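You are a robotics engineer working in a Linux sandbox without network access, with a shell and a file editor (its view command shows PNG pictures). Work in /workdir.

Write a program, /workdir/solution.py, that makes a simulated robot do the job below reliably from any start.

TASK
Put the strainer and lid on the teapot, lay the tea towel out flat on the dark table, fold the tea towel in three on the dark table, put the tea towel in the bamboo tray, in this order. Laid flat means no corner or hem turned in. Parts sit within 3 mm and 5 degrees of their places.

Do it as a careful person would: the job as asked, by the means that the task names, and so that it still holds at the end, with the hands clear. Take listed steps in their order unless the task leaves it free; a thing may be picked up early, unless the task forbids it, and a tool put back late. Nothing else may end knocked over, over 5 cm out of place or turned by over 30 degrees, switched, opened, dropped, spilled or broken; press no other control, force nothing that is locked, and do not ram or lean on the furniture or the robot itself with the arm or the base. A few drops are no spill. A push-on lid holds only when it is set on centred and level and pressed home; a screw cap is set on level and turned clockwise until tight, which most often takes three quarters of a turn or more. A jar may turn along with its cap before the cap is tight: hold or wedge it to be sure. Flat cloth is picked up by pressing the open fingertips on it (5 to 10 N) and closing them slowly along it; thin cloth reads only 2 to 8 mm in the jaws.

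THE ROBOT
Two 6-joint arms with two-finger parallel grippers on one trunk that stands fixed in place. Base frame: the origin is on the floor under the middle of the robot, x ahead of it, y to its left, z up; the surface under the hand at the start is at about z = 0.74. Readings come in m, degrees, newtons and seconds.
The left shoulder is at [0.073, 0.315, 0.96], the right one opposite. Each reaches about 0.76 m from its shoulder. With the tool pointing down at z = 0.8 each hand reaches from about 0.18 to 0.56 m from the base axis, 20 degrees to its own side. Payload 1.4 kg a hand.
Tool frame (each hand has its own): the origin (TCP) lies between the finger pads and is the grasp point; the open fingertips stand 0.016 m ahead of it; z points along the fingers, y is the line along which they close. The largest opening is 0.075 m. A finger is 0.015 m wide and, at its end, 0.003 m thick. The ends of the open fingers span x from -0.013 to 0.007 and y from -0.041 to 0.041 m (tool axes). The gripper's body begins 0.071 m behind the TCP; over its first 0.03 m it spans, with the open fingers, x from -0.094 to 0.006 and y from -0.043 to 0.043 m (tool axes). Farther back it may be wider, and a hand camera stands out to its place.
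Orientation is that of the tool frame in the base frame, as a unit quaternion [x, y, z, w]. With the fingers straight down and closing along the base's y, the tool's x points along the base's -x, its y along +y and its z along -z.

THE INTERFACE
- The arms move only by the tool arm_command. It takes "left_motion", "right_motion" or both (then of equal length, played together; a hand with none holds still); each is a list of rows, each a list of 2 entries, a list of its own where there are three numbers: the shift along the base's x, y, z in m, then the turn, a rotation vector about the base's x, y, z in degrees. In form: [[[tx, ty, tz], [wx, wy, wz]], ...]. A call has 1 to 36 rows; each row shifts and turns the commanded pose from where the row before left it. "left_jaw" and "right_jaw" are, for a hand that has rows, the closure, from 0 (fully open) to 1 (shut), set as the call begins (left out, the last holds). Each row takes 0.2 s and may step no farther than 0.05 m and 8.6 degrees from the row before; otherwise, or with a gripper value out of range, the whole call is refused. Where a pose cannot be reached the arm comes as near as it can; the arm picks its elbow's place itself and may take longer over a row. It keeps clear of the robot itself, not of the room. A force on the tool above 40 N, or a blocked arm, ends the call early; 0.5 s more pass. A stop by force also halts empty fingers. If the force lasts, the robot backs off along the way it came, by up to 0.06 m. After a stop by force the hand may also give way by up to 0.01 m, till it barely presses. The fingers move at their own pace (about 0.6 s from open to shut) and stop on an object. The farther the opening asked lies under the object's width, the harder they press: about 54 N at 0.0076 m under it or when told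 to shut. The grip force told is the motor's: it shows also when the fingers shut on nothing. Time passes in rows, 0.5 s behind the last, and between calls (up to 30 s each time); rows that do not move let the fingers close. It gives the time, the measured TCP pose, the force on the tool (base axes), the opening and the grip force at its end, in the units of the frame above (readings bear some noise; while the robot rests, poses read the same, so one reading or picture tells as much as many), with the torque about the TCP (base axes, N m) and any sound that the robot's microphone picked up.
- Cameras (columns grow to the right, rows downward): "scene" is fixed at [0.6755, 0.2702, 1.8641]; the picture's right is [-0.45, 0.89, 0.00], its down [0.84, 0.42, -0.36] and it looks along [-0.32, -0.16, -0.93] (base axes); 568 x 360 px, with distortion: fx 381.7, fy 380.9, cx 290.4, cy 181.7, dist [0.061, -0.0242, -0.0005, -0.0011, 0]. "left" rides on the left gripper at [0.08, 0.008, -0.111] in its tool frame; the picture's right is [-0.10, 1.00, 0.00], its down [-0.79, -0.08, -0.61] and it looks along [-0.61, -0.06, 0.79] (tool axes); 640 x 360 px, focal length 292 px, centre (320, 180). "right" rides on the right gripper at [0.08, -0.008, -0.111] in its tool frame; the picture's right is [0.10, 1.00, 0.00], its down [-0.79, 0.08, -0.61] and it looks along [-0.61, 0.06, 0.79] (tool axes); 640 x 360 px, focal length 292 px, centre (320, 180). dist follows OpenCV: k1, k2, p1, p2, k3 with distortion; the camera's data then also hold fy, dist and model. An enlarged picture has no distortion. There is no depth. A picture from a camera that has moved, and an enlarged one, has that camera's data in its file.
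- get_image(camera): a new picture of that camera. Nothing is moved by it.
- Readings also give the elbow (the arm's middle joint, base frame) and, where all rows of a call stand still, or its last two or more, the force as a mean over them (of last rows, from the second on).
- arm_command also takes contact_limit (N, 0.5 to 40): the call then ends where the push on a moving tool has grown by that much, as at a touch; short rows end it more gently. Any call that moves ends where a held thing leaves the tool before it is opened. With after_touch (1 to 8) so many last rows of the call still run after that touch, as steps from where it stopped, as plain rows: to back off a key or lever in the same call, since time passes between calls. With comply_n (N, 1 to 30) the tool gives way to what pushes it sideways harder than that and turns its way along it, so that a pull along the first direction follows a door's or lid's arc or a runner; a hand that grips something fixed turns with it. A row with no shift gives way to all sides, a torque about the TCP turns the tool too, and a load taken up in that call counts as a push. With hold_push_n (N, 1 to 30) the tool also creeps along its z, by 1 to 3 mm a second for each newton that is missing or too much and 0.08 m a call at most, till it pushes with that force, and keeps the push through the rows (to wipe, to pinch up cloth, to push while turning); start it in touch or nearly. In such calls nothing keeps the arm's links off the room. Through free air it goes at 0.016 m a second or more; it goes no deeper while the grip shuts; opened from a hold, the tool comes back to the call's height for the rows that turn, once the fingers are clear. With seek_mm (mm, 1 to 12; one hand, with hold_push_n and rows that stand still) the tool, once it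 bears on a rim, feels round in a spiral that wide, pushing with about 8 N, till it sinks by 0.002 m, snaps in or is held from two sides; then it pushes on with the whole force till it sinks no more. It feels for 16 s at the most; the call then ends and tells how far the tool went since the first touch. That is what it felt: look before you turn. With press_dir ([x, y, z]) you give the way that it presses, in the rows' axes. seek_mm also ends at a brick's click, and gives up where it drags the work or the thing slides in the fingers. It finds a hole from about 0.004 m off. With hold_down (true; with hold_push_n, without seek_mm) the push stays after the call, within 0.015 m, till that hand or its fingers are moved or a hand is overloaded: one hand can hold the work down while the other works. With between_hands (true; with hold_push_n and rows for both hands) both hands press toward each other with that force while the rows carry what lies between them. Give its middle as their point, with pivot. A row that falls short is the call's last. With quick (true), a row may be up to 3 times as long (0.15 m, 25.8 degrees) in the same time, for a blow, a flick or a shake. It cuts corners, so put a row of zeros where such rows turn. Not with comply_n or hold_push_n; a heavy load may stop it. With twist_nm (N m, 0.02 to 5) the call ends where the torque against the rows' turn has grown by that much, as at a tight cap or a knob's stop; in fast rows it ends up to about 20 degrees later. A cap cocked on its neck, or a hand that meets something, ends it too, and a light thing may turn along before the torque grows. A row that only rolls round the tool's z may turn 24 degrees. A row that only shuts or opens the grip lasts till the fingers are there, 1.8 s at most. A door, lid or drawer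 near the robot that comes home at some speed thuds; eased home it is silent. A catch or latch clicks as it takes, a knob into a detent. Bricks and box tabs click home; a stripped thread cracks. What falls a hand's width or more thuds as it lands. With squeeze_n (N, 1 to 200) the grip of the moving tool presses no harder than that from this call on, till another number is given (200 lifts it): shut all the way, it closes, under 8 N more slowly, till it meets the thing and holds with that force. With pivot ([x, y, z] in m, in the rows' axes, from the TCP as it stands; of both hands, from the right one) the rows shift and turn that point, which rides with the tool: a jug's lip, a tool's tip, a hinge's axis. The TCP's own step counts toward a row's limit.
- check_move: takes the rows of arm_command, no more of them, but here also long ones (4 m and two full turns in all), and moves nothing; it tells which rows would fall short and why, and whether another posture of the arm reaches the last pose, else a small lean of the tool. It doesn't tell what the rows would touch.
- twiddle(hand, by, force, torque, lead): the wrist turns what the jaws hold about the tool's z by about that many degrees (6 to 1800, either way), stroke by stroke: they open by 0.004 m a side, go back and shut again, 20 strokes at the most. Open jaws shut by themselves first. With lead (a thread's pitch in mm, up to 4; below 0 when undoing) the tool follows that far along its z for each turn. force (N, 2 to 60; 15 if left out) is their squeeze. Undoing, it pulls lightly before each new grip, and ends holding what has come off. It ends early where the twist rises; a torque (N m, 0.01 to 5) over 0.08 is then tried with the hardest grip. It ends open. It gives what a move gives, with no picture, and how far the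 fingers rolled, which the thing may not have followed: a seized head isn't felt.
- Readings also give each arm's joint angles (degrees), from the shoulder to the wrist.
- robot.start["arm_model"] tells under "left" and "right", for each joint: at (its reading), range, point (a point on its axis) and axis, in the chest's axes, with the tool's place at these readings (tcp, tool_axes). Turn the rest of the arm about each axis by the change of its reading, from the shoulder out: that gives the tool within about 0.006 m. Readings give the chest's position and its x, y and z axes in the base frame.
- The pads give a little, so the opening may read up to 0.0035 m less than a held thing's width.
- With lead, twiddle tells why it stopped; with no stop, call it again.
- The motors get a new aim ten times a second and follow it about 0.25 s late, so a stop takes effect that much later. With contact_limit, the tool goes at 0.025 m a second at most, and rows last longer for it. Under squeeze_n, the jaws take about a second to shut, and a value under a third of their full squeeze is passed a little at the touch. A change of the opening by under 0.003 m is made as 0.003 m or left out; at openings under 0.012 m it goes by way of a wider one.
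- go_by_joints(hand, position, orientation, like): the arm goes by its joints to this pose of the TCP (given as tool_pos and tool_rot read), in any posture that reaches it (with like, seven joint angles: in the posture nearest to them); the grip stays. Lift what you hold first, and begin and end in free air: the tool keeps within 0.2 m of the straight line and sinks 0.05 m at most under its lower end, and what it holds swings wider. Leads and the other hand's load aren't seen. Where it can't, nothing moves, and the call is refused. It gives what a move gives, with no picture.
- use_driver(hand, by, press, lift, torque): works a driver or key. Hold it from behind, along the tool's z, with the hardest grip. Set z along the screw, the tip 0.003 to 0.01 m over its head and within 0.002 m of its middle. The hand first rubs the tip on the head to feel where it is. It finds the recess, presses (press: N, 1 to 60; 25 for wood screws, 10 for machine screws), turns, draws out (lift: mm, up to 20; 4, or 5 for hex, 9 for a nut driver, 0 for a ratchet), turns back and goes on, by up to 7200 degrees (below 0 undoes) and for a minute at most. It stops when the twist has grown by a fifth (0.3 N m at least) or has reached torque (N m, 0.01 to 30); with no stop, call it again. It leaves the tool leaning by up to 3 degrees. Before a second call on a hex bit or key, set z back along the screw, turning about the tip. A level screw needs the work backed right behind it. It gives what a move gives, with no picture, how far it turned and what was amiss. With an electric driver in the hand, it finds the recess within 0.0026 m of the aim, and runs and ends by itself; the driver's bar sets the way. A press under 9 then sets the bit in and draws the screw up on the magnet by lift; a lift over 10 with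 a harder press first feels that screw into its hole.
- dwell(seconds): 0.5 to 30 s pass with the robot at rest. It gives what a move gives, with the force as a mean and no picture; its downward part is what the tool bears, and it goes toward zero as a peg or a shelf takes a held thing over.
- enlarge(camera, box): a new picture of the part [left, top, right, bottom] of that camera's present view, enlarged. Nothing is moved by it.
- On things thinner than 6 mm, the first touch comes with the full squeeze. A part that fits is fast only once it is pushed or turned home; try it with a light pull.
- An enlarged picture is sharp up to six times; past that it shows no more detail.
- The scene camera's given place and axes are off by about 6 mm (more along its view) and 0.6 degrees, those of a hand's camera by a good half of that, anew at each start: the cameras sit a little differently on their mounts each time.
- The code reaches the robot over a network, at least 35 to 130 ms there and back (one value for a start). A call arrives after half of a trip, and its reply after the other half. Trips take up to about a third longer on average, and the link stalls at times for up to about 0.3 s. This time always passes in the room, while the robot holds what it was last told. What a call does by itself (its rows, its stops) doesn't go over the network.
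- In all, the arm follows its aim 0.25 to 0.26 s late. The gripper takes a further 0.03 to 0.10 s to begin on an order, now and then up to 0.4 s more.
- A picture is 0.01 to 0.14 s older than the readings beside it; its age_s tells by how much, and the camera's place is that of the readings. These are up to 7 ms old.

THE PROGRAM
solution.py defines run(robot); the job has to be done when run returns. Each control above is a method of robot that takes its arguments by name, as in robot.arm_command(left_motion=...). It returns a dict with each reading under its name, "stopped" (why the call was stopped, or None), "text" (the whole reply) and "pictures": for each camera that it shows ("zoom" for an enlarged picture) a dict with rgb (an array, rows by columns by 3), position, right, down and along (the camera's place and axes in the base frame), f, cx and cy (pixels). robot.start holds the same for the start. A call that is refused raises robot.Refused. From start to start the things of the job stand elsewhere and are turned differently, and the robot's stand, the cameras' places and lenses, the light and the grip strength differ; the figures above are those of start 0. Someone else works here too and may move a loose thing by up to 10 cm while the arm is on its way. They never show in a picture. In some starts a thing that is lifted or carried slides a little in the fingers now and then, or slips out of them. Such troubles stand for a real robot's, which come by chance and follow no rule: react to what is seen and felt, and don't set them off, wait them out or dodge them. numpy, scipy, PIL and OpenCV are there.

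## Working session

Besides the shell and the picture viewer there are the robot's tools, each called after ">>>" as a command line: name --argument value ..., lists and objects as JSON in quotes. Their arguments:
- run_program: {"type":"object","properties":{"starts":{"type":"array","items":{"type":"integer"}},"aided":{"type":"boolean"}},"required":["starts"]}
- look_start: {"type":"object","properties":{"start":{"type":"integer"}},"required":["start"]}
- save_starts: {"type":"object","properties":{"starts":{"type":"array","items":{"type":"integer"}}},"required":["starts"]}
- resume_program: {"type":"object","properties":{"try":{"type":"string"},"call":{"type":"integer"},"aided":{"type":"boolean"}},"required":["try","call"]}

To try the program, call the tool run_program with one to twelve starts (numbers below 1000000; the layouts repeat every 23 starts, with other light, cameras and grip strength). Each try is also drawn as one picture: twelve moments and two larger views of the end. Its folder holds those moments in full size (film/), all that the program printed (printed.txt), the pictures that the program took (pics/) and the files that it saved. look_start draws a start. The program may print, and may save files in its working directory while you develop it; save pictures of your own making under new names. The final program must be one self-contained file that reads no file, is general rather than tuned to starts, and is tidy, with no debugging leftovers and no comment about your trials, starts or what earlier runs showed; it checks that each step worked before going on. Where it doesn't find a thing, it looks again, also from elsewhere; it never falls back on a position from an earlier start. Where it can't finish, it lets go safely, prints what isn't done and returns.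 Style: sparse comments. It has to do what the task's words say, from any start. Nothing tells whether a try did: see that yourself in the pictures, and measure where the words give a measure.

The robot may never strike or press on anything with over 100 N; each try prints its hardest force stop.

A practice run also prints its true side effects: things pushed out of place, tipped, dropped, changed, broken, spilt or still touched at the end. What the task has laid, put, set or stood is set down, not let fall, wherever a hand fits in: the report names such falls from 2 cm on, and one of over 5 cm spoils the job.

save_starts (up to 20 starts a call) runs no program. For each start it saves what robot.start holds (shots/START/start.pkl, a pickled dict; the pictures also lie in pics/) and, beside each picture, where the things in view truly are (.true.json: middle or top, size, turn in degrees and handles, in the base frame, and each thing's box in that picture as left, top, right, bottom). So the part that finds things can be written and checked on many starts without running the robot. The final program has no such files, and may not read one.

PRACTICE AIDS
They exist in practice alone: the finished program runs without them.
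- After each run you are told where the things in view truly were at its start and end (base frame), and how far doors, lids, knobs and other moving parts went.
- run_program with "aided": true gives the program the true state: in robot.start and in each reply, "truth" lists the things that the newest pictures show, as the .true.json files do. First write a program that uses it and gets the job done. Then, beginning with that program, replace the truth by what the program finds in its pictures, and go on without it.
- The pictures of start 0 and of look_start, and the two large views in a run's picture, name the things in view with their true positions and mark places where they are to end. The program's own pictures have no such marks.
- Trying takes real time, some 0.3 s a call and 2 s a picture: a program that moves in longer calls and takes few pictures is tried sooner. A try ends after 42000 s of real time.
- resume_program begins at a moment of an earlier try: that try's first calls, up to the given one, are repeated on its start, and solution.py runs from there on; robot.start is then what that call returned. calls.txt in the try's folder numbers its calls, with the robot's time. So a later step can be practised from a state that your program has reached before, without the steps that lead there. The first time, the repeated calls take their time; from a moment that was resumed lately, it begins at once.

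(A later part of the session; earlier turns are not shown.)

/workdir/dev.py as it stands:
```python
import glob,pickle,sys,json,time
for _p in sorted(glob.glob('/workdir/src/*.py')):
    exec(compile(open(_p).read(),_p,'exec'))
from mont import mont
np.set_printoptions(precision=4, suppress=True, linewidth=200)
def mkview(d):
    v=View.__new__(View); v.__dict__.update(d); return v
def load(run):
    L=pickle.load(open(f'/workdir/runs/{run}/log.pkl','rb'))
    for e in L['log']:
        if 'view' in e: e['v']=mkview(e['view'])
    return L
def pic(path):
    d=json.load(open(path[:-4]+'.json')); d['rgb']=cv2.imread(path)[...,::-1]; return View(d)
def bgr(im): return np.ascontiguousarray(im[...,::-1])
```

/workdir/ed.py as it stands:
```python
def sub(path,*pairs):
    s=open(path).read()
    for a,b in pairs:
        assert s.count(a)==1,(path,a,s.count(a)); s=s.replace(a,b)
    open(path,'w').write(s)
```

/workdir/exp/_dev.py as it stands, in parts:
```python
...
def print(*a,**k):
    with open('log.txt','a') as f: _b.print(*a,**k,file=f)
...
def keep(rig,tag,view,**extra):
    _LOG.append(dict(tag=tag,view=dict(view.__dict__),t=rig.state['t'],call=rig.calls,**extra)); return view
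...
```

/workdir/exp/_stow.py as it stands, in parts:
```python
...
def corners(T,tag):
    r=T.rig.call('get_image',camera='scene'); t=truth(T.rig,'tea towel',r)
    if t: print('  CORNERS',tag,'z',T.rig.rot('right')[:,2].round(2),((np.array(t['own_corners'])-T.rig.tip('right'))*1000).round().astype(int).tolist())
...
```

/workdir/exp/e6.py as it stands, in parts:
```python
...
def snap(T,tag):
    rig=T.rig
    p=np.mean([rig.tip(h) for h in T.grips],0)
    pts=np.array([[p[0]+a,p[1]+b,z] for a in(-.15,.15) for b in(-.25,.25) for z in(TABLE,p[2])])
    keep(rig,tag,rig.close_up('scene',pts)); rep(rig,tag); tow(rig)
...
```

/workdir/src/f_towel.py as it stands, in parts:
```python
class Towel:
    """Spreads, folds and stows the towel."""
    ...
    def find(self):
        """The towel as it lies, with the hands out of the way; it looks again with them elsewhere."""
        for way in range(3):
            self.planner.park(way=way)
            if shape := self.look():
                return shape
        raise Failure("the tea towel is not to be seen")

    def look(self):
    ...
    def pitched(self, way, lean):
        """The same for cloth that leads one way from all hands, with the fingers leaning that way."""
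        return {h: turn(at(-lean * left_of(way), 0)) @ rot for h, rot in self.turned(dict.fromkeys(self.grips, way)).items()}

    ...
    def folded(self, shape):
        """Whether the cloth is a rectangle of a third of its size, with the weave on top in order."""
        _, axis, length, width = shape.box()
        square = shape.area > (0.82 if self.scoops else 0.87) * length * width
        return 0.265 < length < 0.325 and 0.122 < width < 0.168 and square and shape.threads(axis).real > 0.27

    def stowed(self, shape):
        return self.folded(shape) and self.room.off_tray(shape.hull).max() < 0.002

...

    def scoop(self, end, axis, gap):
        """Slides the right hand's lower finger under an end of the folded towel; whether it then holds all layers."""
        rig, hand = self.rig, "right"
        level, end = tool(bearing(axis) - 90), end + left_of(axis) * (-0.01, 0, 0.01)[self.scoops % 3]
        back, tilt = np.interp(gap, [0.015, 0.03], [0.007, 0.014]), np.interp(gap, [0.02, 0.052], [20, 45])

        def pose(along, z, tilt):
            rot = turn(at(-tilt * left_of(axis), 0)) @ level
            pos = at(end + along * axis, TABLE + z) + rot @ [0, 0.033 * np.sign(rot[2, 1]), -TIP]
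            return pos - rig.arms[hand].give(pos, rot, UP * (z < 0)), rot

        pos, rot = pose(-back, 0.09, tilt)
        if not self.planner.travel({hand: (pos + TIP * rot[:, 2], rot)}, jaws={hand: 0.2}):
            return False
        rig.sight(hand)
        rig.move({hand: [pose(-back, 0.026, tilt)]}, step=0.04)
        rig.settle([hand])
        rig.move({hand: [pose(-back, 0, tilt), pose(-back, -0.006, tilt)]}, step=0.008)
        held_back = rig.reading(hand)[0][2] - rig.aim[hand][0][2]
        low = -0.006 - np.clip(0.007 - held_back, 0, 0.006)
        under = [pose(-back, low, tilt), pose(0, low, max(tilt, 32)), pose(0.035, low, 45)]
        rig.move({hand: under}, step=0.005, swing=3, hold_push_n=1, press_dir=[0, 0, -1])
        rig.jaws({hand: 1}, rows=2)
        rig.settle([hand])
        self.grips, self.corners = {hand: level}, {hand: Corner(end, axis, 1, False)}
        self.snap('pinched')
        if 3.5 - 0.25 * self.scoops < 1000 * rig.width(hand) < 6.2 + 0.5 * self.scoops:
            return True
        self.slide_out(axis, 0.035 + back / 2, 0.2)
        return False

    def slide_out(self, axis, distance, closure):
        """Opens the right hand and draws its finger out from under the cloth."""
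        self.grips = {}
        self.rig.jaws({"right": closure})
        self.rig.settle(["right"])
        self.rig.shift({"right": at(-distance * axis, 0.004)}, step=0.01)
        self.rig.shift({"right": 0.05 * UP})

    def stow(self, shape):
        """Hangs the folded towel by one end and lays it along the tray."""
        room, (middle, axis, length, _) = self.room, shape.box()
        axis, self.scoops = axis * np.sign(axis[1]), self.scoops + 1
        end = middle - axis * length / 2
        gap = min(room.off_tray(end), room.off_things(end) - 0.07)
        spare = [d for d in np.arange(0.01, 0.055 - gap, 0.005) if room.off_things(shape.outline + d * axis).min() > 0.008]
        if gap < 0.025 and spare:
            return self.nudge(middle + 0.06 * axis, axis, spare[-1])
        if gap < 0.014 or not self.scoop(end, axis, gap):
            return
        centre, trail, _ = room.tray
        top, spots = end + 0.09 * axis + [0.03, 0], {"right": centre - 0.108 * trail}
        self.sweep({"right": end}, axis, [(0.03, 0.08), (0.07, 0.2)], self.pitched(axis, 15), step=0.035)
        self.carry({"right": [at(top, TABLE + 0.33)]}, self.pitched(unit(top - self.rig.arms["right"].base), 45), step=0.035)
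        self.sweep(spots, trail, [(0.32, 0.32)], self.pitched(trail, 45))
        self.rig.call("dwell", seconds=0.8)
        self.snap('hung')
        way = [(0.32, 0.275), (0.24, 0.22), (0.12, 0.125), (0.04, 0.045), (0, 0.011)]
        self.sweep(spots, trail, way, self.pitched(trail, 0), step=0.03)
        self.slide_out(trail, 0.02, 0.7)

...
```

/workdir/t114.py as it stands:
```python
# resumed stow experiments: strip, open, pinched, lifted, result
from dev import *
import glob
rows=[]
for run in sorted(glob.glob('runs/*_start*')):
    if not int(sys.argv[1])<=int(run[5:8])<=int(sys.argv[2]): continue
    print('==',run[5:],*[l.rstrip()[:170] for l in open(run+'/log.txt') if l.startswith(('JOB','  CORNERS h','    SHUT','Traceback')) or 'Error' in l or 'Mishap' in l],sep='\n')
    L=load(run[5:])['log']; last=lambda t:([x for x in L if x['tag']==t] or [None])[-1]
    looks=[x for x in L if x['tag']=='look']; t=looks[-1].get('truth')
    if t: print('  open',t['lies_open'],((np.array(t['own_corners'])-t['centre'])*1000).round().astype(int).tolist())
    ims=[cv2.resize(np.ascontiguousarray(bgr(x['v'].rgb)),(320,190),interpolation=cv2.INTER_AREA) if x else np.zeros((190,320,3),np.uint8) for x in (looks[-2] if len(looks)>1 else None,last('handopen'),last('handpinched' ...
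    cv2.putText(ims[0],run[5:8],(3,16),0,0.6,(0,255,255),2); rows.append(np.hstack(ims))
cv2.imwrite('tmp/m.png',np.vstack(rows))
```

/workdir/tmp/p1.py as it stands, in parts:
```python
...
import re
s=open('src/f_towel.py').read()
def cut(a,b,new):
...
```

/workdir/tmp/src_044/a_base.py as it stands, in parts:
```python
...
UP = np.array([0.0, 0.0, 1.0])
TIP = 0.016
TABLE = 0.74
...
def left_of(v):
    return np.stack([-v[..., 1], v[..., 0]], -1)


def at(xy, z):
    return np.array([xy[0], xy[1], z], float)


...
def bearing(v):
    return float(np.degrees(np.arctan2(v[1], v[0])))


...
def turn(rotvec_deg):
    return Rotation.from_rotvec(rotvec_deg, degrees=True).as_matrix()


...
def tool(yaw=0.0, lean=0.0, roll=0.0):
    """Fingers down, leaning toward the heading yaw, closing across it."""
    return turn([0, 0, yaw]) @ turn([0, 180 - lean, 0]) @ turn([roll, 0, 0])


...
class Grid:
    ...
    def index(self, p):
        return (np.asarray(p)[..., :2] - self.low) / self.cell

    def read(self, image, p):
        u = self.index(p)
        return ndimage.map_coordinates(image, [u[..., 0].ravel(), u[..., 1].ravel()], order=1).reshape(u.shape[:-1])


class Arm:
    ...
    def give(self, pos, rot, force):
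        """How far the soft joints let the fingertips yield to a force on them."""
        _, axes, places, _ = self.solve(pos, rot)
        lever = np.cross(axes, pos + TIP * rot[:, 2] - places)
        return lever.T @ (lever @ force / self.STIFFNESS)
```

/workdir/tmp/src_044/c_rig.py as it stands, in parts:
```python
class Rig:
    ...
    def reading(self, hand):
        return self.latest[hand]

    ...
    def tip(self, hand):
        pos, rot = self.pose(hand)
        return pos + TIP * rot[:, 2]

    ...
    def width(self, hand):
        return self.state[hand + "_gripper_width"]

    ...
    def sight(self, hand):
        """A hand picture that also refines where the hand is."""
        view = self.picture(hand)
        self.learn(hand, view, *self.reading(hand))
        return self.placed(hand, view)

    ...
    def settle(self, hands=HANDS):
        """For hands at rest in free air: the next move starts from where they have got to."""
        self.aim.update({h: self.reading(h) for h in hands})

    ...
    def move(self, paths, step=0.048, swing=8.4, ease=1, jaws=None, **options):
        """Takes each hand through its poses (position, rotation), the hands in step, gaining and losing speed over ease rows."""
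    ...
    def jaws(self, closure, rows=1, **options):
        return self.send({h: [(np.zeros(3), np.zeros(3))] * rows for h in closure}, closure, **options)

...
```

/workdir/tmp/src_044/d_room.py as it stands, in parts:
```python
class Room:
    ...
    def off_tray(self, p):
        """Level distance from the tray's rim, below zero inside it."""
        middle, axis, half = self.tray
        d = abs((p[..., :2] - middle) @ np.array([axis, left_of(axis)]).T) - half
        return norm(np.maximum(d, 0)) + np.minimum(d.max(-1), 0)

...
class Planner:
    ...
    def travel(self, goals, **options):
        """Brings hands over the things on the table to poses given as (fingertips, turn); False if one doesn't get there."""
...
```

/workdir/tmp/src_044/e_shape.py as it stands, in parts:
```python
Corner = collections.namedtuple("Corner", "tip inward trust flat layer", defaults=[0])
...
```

```bash
cd /workdir; cat src/c_rig.py; sed -n '/def follow/,/^    def [a-z]*(/p' src/d_room.py
```

```text
class Rig:
    """The robot, with hand poses and hand pictures in the scene camera's frame."""

    FINGERTIPS = np.array([[0.0055, -0.0404, TIP], [0.0055, 0.0404, TIP]])
    ASIDE = (62, 0.27), (72, 0.36), (10, 0.23)

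    def __init__(self, robot):
        self.robot = robot
        self.state, self.latest, self.slipped = None, {}, set()
        self.take_in(robot.start)
        chest = np.array(robot.start["chest position"])
        self.arms = {h: Arm(robot.start["arm_model"][h], chest) for h in HANDS}
        self.drift = {h: Drift(self.arms[h]) for h in HANDS}
        self.mount = {h: np.zeros(3) for h in HANDS}
        self.first = {name: (View(pic), self.latest.get(name)) for name, pic in robot.start["pictures"].items()}
        self.gains = {name: balance(view, name in HANDS) for name, (view, _) in self.first.items()}
        self.ground = Ground()
        self.aim = {h: self.reading(h) for h in HANDS}

    def take_in(self, reply):
        self.state = reply
        for h in HANDS:
            self.latest[h] = np.array(reply[h + "_tool_pos"]), Rotation.from_quat(reply[h + "_tool_rot"]).as_matrix()

    def call(self, name, **args):
        reply = getattr(self.robot, name)(**args)
        if "left_tool_pos" in reply:
            self.take_in(reply)
        return reply

    def reading(self, hand):
        return self.latest[hand]

    def pose(self, hand):
        pos, rot = self.reading(hand)
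        error = self.drift[hand].predict(pos, rot)[0]
        return pos + error[3:] / 1000, turn(error[:3]) @ rot

    def pos(self, hand):
        return self.pose(hand)[0]

    def tip(self, hand):
        pos, rot = self.pose(hand)
        return pos + TIP * rot[:, 2]

    def rot(self, hand):
        return self.pose(hand)[1]

    def as_read(self, hand, pos, rot):
        error = self.drift[hand].predict(pos, rot)[0]
        return pos - error[3:] / 1000, turn(-error[:3]) @ rot

    def width(self, hand):
        return self.state[hand + "_gripper_width"]

    def squeeze(self, hand):
        return self.state[hand + "_gripper_force"]

    def picture(self, camera, box=None):
        if box is None:
            view = View(self.call("get_image", camera=camera)["pictures"][camera])
        else:
            view = View(self.call("enlarge", camera=camera, box=[int(round(b)) for b in box])["pictures"]["zoom"])
        view.rgb = np.clip(view.rgb * self.gains[camera] + 0.5, 0, 255).astype(np.uint8)
        if camera in HANDS:
            first, (pos, rot) = self.first[camera]
            change = view.rot @ first.rot.T
            self.latest[camera] = view.pos + change @ (pos - first.pos), change @ rot
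            view.pos = view.pos + change @ rot @ self.mount[camera]
        return view

    def placed(self, hand, view):
        pos, rot = self.reading(hand)
        return view.moved(self.drift[hand].predict(pos, rot)[0], pos)

    def look(self, camera, box=None):
        view = self.picture(camera, box)
        return self.placed(camera, view) if camera in HANDS else view

    def close_up(self, camera, points):
        """An enlarged picture that just holds the given points."""
        whole, then = self.first[camera]
        if camera in HANDS:
            pos, rot = self.pose(camera)
            points = then[0] + ((points - pos) @ rot - self.mount[camera]) @ then[1].T
        px = whole.pixel(points).reshape(-1, 2)
        size = np.array(whole.rgb.shape[1::-1])
        half = size / 2 * np.clip((np.ptp(px, axis=0) / size).max(), 1 / 6, 1)
        middle = np.clip((px.min(0) + px.max(0)) / 2, half, size - half)
        return self.look(camera, np.r_[middle - half, middle + half])

    def learn(self, hand, view, pos, rot):
        mean, spread = self.drift[hand].predict(pos, rot)
        if found := self.ground.locate(view, pos, mean, spread * 2):
            self.drift[hand].add(pos, rot, *found)

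    def sight(self, hand):
        """A hand picture that also refines where the hand is."""
        view = self.picture(hand)
        self.learn(hand, view, *self.reading(hand))
        return self.placed(hand, view)

    def fit_mount(self, hand, shots):
        tips = fingertips([view for view, _, _ in shots])
        if tips is None:
            return False
        view, pos, rot = shots[0]

        def residual(shift):
            return np.r_[(view.pixel(pos + (self.FINGERTIPS - shift / 1000) @ rot.T) - tips).ravel(), shift / 4]

        fit = optimize.least_squares(residual, np.zeros(3))
        if abs(fit.fun).max() > 3:
            return False
        self.mount[hand] = self.mount[hand] + fit.x / 1000
        for view, _, rot in shots:
            view.pos = view.pos + rot @ fit.x / 1000
        return True

    def settle(self, hands=HANDS):
        """For hands at rest in free air: the next move starts from where they have got to."""
        self.aim.update({h: self.reading(h) for h in hands})

    def send(self, rows, jaws=None, **options):
        """Plays rows of any number; returns why they were stopped, if they were."""
        self.slipped -= set(jaws or ())
        for first in range(0, len(next(iter(rows.values()))), 36):
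            args = {h + "_motion": [[np.round(t, 5).tolist(), np.round(w, 3).tolist()]
                                    for t, w in r[first:first + 36]] for h, r in rows.items()}
            args.update({h + "_jaw": float(j) for h, j in (jaws or {}).items()})
            reply = self.call("arm_command", **args, **options)
            stopped = reply["stopped"] or ("fell short" if "out of reach" in reply["text"] else None)
            if stopped:
                self.slipped |= {h for h in HANDS if f"({h} hand): the held thing left" in stopped}
                self.settle(rows)
                return stopped
            for h, r in rows.items():
                for t, w in r[first:first + 36]:
                    self.aim[h] = self.aim[h][0] + t, turn(w) @ self.aim[h][1]
        return None

    def move(self, paths, step=0.048, swing=8.4, ease=1, jaws=None, **options):
        """Takes each hand through its poses (position, rotation), the hands in step, gaining and losing speed over ease rows."""
        keys = {h: [self.aim[h]] + [self.as_read(h, *pose) for pose in path] for h, path in paths.items()}
        places = {h: np.array([pos for pos, _ in k]) for h, k in keys.items()}
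        turns = {h: Rotation.from_matrix([rot for _, rot in k]) for h, k in keys.items()}
        legs = np.max([np.maximum(norm(np.diff(places[h], axis=0)) / step,
                                  np.degrees((turns[h][1:] * turns[h][:-1].inv()).magnitude()) / swing) for h in keys], 0)
        clock = np.r_[0, np.cumsum(legs + 1e-6)]
        pace = np.cumsum(np.convolve(np.ones(int(np.ceil(clock[-1]))), np.ones(ease)))
        ticks = np.r_[0, pace / pace[-1] * clock[-1]]
        rows = {}
        for h in keys:
            spots = np.stack([np.interp(ticks, clock, c) for c in places[h].T], 1)
            rots = Slerp(clock, turns[h])(ticks)
            rows[h] = list(zip(np.diff(spots, axis=0), (rots[1:] * rots[:-1].inv()).as_rotvec(degrees=True)))
        return self.send(rows, jaws, **options)

    def shift(self, shifts, step=0.02, **options):
        n = max(1, int(np.ceil(max(norm(by) for by in shifts.values()) / step)))
        return self.send({h: [(np.array(by) / n, np.zeros(3))] * n for h, by in shifts.items()}, **options)

    def jaws(self, closure, rows=1, **options):
        return self.send({h: [(np.zeros(3), np.zeros(3))] * rows for h in closure}, closure, **options)

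    def polar(self, hand, angle, radius, z, lean=0.0):
        """A pose by its bearing (outward is positive) and distance from the arm's foot."""
        yaw = angle if hand == "left" else -angle
        return at(self.arms[hand].base + radius * heading(yaw), z), tool(yaw, lean)

    def rise(self, way=0):
        """Takes both hands aside, above anything on the table, to one of several places."""
        self.move({h: [self.polar(h, *self.ASIDE[way % 3], 0.98)] for h in HANDS})

    def calibrate(self):
        """Finds each hand camera's place from its fingertips, and each hand's from the table's grain."""
        for x in (0.35, 0.6):
            for y in (-0.35, 0.0, 0.35):
                self.ground.add(self.close_up("scene", Grid([x - 0.14, y - 0.18], [x + 0.28, y + 0.36], 0.02).points()[:15, :19]))
        shots = {h: [] for h in HANDS}
        for angle, radius, z in ((10, 0.3, 0.97), (-10, 0.36, 0.93), (-25, 0.42, 0.9)):
            self.move({h: [self.polar(h, angle, radius, z)] for h in HANDS}, jaws=dict.fromkeys(HANDS, 0))
            for h in HANDS:
                shots[h].append((self.picture(h), *self.reading(h)))
        for h in HANDS:
            self.fit_mount(h, shots[h])
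            for shot in shots[h]:
                self.learn(h, *shot)
    def follow(self, tips, ends, exact=False, **options):
        return self.rig.move(self.paths(tips, ends, exact), **options)

    def travel(self, goals, **options):
```

```bash
cd /workdir; cp -r src tmp/src_065; python3 - <<'EOF'
from ed import sub
s=open('src/f_towel.py').read()
a=s.index('    def scoop(self'); b=s.index('    def slide_out(')
new='''    def scoop(self, end, axis, gap):
        """Slides a finger of the right hand under an end of the folded towel, and pinches; whether it holds all layers."""
        rig, hand = self.rig, "right"
        level, end = tool(bearing(axis) - 90), end + left_of(axis) * (-0.01, 0, 0.01)[self.scoops % 3]
        back, tilt = np.interp(gap, [0.015, 0.03], [0.007, 0.014]), np.interp(gap, [0.02, 0.052], [20, 45])
        depth = (0.026, 0.022)[self.scoops % 2]

        def pose(along, z, tilt, force=0):
            rot = turn(at(-tilt * left_of(axis), 0)) @ level
            pos = at(end + along * axis, TABLE + z) + rot @ [0, 0.0255 * np.sign(rot[2, 1]), -TIP]
            return pos - rig.arms[hand].give(pos, rot, force * UP), rot

        pos, rot = pose(-back, 0.09, tilt)
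        if not self.planner.travel({hand: (pos + TIP * rot[:, 2], rot)}, jaws={hand: 0.4}):
            return False
        rig.sight(hand)
        rig.move({hand: [pose(-back, 0.026, tilt)]}, step=0.04)
        rig.settle([hand])
        rig.move({hand: [pose(-back, 0, tilt), pose(-back, -0.006, tilt, 1)]}, step=0.008)
        held_back = rig.reading(hand)[0][2] - rig.aim[hand][0][2]
        low = -0.006 - np.clip(0.007 - held_back, 0, 0.006)
        under = [pose(-back, low, tilt, 1), pose(0, low, max(tilt, 35), 1), pose(depth, low, 45, 1)]
        rig.move({hand: under}, step=0.005, swing=4, hold_push_n=1, press_dir=[0, 0, -1])
        # Nearly upright, the finger stays on the table as the jaws shut, so the lowest layer can't get away.
        rig.move({hand: [pose(depth, low, 9, 3), pose(depth, low, 9, 6)]}, step=0.008, swing=5)
        rig.jaws({hand: 1}, rows=2)
        self.grips, self.corners = {hand: level}, {hand: Corner(end, axis, 1, False)}
        self.snap('pinched')
        if 3.8 - 0.15 * self.scoops < 1000 * rig.width(hand) < 6.5 + self.scoops:
            return True
        rig.move({hand: [pose(depth, 0.002, 9)]})
        self.slide_out(axis, depth, 0.6)
        return False

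'''
open('src/f_towel.py','w').write(s[:a]+new+s[b:])
sub('src/f_towel.py',("""self.pitched(axis, 15), step=0.035)
""","""self.pitched(axis, 15), step=0.035)
        self.rig.settle(["right"])
"""),("[(0.32, 0.32)]","[(0.32, 0.305)]"),
("way = [(0.32, 0.275), (0.24, 0.22), (0.12, 0.125), (0.04, 0.045), (0, 0.011)]","way = [(0.32, 0.26), (0.24, 0.205), (0.12, 0.11), (0.04, 0.035), (0, 0.008)]"),
("centre - 0.108 * trail","centre - 0.1 * trail"))
EOF
cat > exp/e30.py <<'EOF'
_so=Towel.slide_out
def _kso(T,*a):
    if T.room.off_tray(T.rig.tip('right')[:2])<0: corners(T,'hlaid'); keep(T.rig,'handlift',T.rig.look('right'))
    return _so(T,*a)
Towel.slide_out=_kso
def real(T,first=0):
    T.scoops=first
    for _ in range(4):
        s=T.find(); print('folded',T.folded(s),'stowed',T.stowed(s))
        if T.room.off_tray(s.middle)<0: break
        T.stow(s)
FIRST=66; S='044_start397'
JOBS=[(S,'real',dict()),(S,'real',dict(first=1)),(S,'real',dict(first=2)),(S,'real',dict())]
EOF
python3 build.py exp/_res.py exp/_stow.py exp/e30.py
```

```text
(no output)
```

>>> resume_program --try "runs/044_start397" --call 141 --aided true

```text
start 397: the program ran to its end; ended at 248 s after 29 calls; force stops 0; side effects: none; picture: runs/066_start397/film.png
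truly, at the start (base frame, m): teapot middle [0.551, 0.25, 0.778], turned -115.0 degrees; tea strainer middle [0.41, 0.204, 0.77], turned -121.0 degrees; teapot lid middle [0.278, 0.028, 0.757], turned -2.0 degrees; tea towel middle [0.39, -0.185, 0.761], its own corners [[0.338, -0.085, 0.741], [0.353, -0.181, 0.741], [0.499, -0.245, 0.741], [0.372, -0.233, 0.783]], 18% lying open; dark table top [0.485, -0.1, 0.74], turned -90.0 degrees; towel tray top [0.41, -0.46, 0.746], turned -90.0 degrees; bamboo tray middle [0.41, -0.46, 0.751], turned -90.0 degrees
truly, at the end (base frame, m): teapot middle [0.551, 0.25, 0.778], turned -115.0 degrees; tea strainer middle [0.551, 0.249, 0.796], turned -111.0 degrees; teapot lid middle [0.551, 0.249, 0.836], turned 19.0 degrees; tea towel middle [0.408, -0.458, 0.751], its own corners [[0.552, -0.532, 0.747], [0.286, -0.5, 0.747], [0.269, -0.382, 0.766], [0.562, -0.417, 0.755]], 34% lying open; dark table top [0.485, -0.1, 0.74], turned -90.0 degrees; towel tray top [0.41, -0.46, 0.746], turned -90.0 degrees; bamboo tray middle [0.41, -0.46, 0.751], turned -90.0 degrees
```

>>> resume_program --try "runs/044_start397" --call 141 --aided true

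```text
start 397: the program ran to its end; ended at 253 s after 29 calls; force stops 0; side effects: none; picture: runs/067_start397/film.png
truly, at the start (base frame, m): teapot middle [0.551, 0.25, 0.778], turned -115.0 degrees; tea strainer middle [0.41, 0.204, 0.77], turned -121.0 degrees; teapot lid middle [0.278, 0.028, 0.757], turned -2.0 degrees; tea towel middle [0.39, -0.185, 0.761], its own corners [[0.338, -0.085, 0.741], [0.353, -0.181, 0.741], [0.499, -0.245, 0.741], [0.372, -0.233, 0.783]], 18% lying open; dark table top [0.485, -0.1, 0.74], turned -90.0 degrees; towel tray top [0.41, -0.46, 0.746], turned -90.0 degrees; bamboo tray middle [0.41, -0.46, 0.751], turned -90.0 degrees
truly, at the end (base frame, m): teapot middle [0.551, 0.25, 0.778], turned -115.0 degrees; tea strainer middle [0.551, 0.249, 0.796], turned -111.0 degrees; teapot lid middle [0.551, 0.249, 0.836], turned 19.0 degrees; tea towel middle [0.401, -0.46, 0.751], its own corners [[0.566, -0.493, 0.747], [0.342, -0.44, 0.748], [0.26, -0.399, 0.749], [0.545, -0.418, 0.753]], 34% lying open; dark table top [0.485, -0.1, 0.74], turned -90.0 degrees; towel tray top [0.41, -0.46, 0.746], turned -90.0 degrees; bamboo tray middle [0.41, -0.46, 0.751], turned -90.0 degrees
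```

>>> resume_program --try "runs/044_start397" --call 141 --aided true

```text
start 397: the program ran to its end; ended at 248 s after 29 calls; force stops 0; side effects: none; picture: runs/068_start397/film.png
truly, at the start (base frame, m): teapot middle [0.551, 0.25, 0.778], turned -115.0 degrees; tea strainer middle [0.41, 0.204, 0.77], turned -121.0 degrees; teapot lid middle [0.278, 0.028, 0.757], turned -2.0 degrees; tea towel middle [0.39, -0.185, 0.761], its own corners [[0.338, -0.085, 0.741], [0.353, -0.181, 0.741], [0.499, -0.245, 0.741], [0.372, -0.233, 0.783]], 18% lying open; dark table top [0.485, -0.1, 0.74], turned -90.0 degrees; towel tray top [0.41, -0.46, 0.746], turned -90.0 degrees; bamboo tray middle [0.41, -0.46, 0.751], turned -90.0 degrees
truly, at the end (base frame, m): teapot middle [0.551, 0.25, 0.778], turned -115.0 degrees; tea strainer middle [0.551, 0.249, 0.796], turned -111.0 degrees; teapot lid middle [0.551, 0.249, 0.836], turned 19.0 degrees; tea towel middle [0.41, -0.452, 0.751], its own corners [[0.556, -0.523, 0.749], [0.266, -0.479, 0.747], [0.276, -0.376, 0.769], [0.559, -0.421, 0.762]], 35% lying open; dark table top [0.485, -0.1, 0.74], turned -90.0 degrees; towel tray top [0.41, -0.46, 0.746], turned -90.0 degrees; bamboo tray middle [0.41, -0.46, 0.751], turned -90.0 degrees
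```

>>> resume_program --try "runs/044_start397" --call 141 --aided true

```text
start 397: the program ran to its end; ended at 248 s after 29 calls; force stops 0; side effects: none; picture: runs/069_start397/film.png
truly, at the start (base frame, m): teapot middle [0.551, 0.25, 0.778], turned -115.0 degrees; tea strainer middle [0.41, 0.204, 0.77], turned -121.0 degrees; teapot lid middle [0.278, 0.028, 0.757], turned -2.0 degrees; tea towel middle [0.39, -0.185, 0.761], its own corners [[0.338, -0.085, 0.741], [0.353, -0.181, 0.741], [0.499, -0.245, 0.741], [0.372, -0.233, 0.783]], 18% lying open; dark table top [0.485, -0.1, 0.74], turned -90.0 degrees; towel tray top [0.41, -0.46, 0.746], turned -90.0 degrees; bamboo tray middle [0.41, -0.46, 0.751], turned -90.0 degrees
truly, at the end (base frame, m): teapot middle [0.551, 0.25, 0.778], turned -115.0 degrees; tea strainer middle [0.551, 0.249, 0.796], turned -111.0 degrees; teapot lid middle [0.551, 0.249, 0.836], turned 19.0 degrees; tea towel middle [0.408, -0.454, 0.751], its own corners [[0.554, -0.524, 0.747], [0.261, -0.501, 0.747], [0.268, -0.381, 0.766], [0.561, -0.409, 0.753]], 33% lying open; dark table top [0.485, -0.1, 0.74], turned -90.0 degrees; towel tray top [0.41, -0.46, 0.746], turned -90.0 degrees; bamboo tray middle [0.41, -0.46, 0.751], turned -90.0 degrees
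```

```bash
cd /workdir; python3 t114.py 66 69; grep -h folded runs/06[6-9]*/log.txt
```

```text
==
066_start397
JOB 0 ('044_start397', 'real', {}) 21:05:27
    SHUT r z=0.741 F=9 lean=10 open=45 w=4.5
  CORNERS hlaid z [ 0.03 -0.01 -1.  ] [[256, -84, -7], [2, -50, -7], [-15, 56, 33], [266, 30, 1]]
  open 0.34 [[144, -74, -4], [-122, -42, -4], [-139, 76, 15], [154, 41, 4]]
==
067_start397
JOB 1 ('044_start397', 'real', {'first': 1}) 21:07:09
    SHUT r z=0.740 F=9 lean=10 open=45 w=7.6
  CORNERS hlaid z [ 0.05 -0.02 -1.  ] [[269, -42, -8], [45, 11, -8], [-20, 27, 41], [248, 32, -2]]
  open 0.34 [[165, -33, -4], [-59, 20, -3], [-141, 61, -2], [144, 42, 2]]
==
068_start397
JOB 2 ('044_start397', 'real', {'first': 2}) 21:09:28
    SHUT r z=0.740 F=8 lean=10 open=45 w=4.6
  CORNERS hlaid z [ 0.03 -0.01 -1.  ] [[254, -77, -5], [-12, -46, -7], [1, 54, 56], [257, 25, 8]]
  open 0.35 [[146, -71, -2], [-144, -27, -4], [-134, 76, 18], [149, 31, 11]]
==
069_start397
JOB 3 ('044_start397', 'real', {}) 21:11:18
    SHUT r z=0.741 F=8 lean=11 open=45 w=4.4
  CORNERS hlaid z [ 0.03 -0.01 -1.  ] [[257, -77, -8], [-18, -58, -8], [-25, 53, 24], [264, 38, -2]]
  open 0.33 [[146, -70, -4], [-147, -47, -4], [-140, 73, 15], [153, 45, 2]]
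folded True stowed False
folded True stowed True
folded True stowed False
folded True stowed True
folded True stowed False
folded True stowed True
folded True stowed False
folded True stowed True
```

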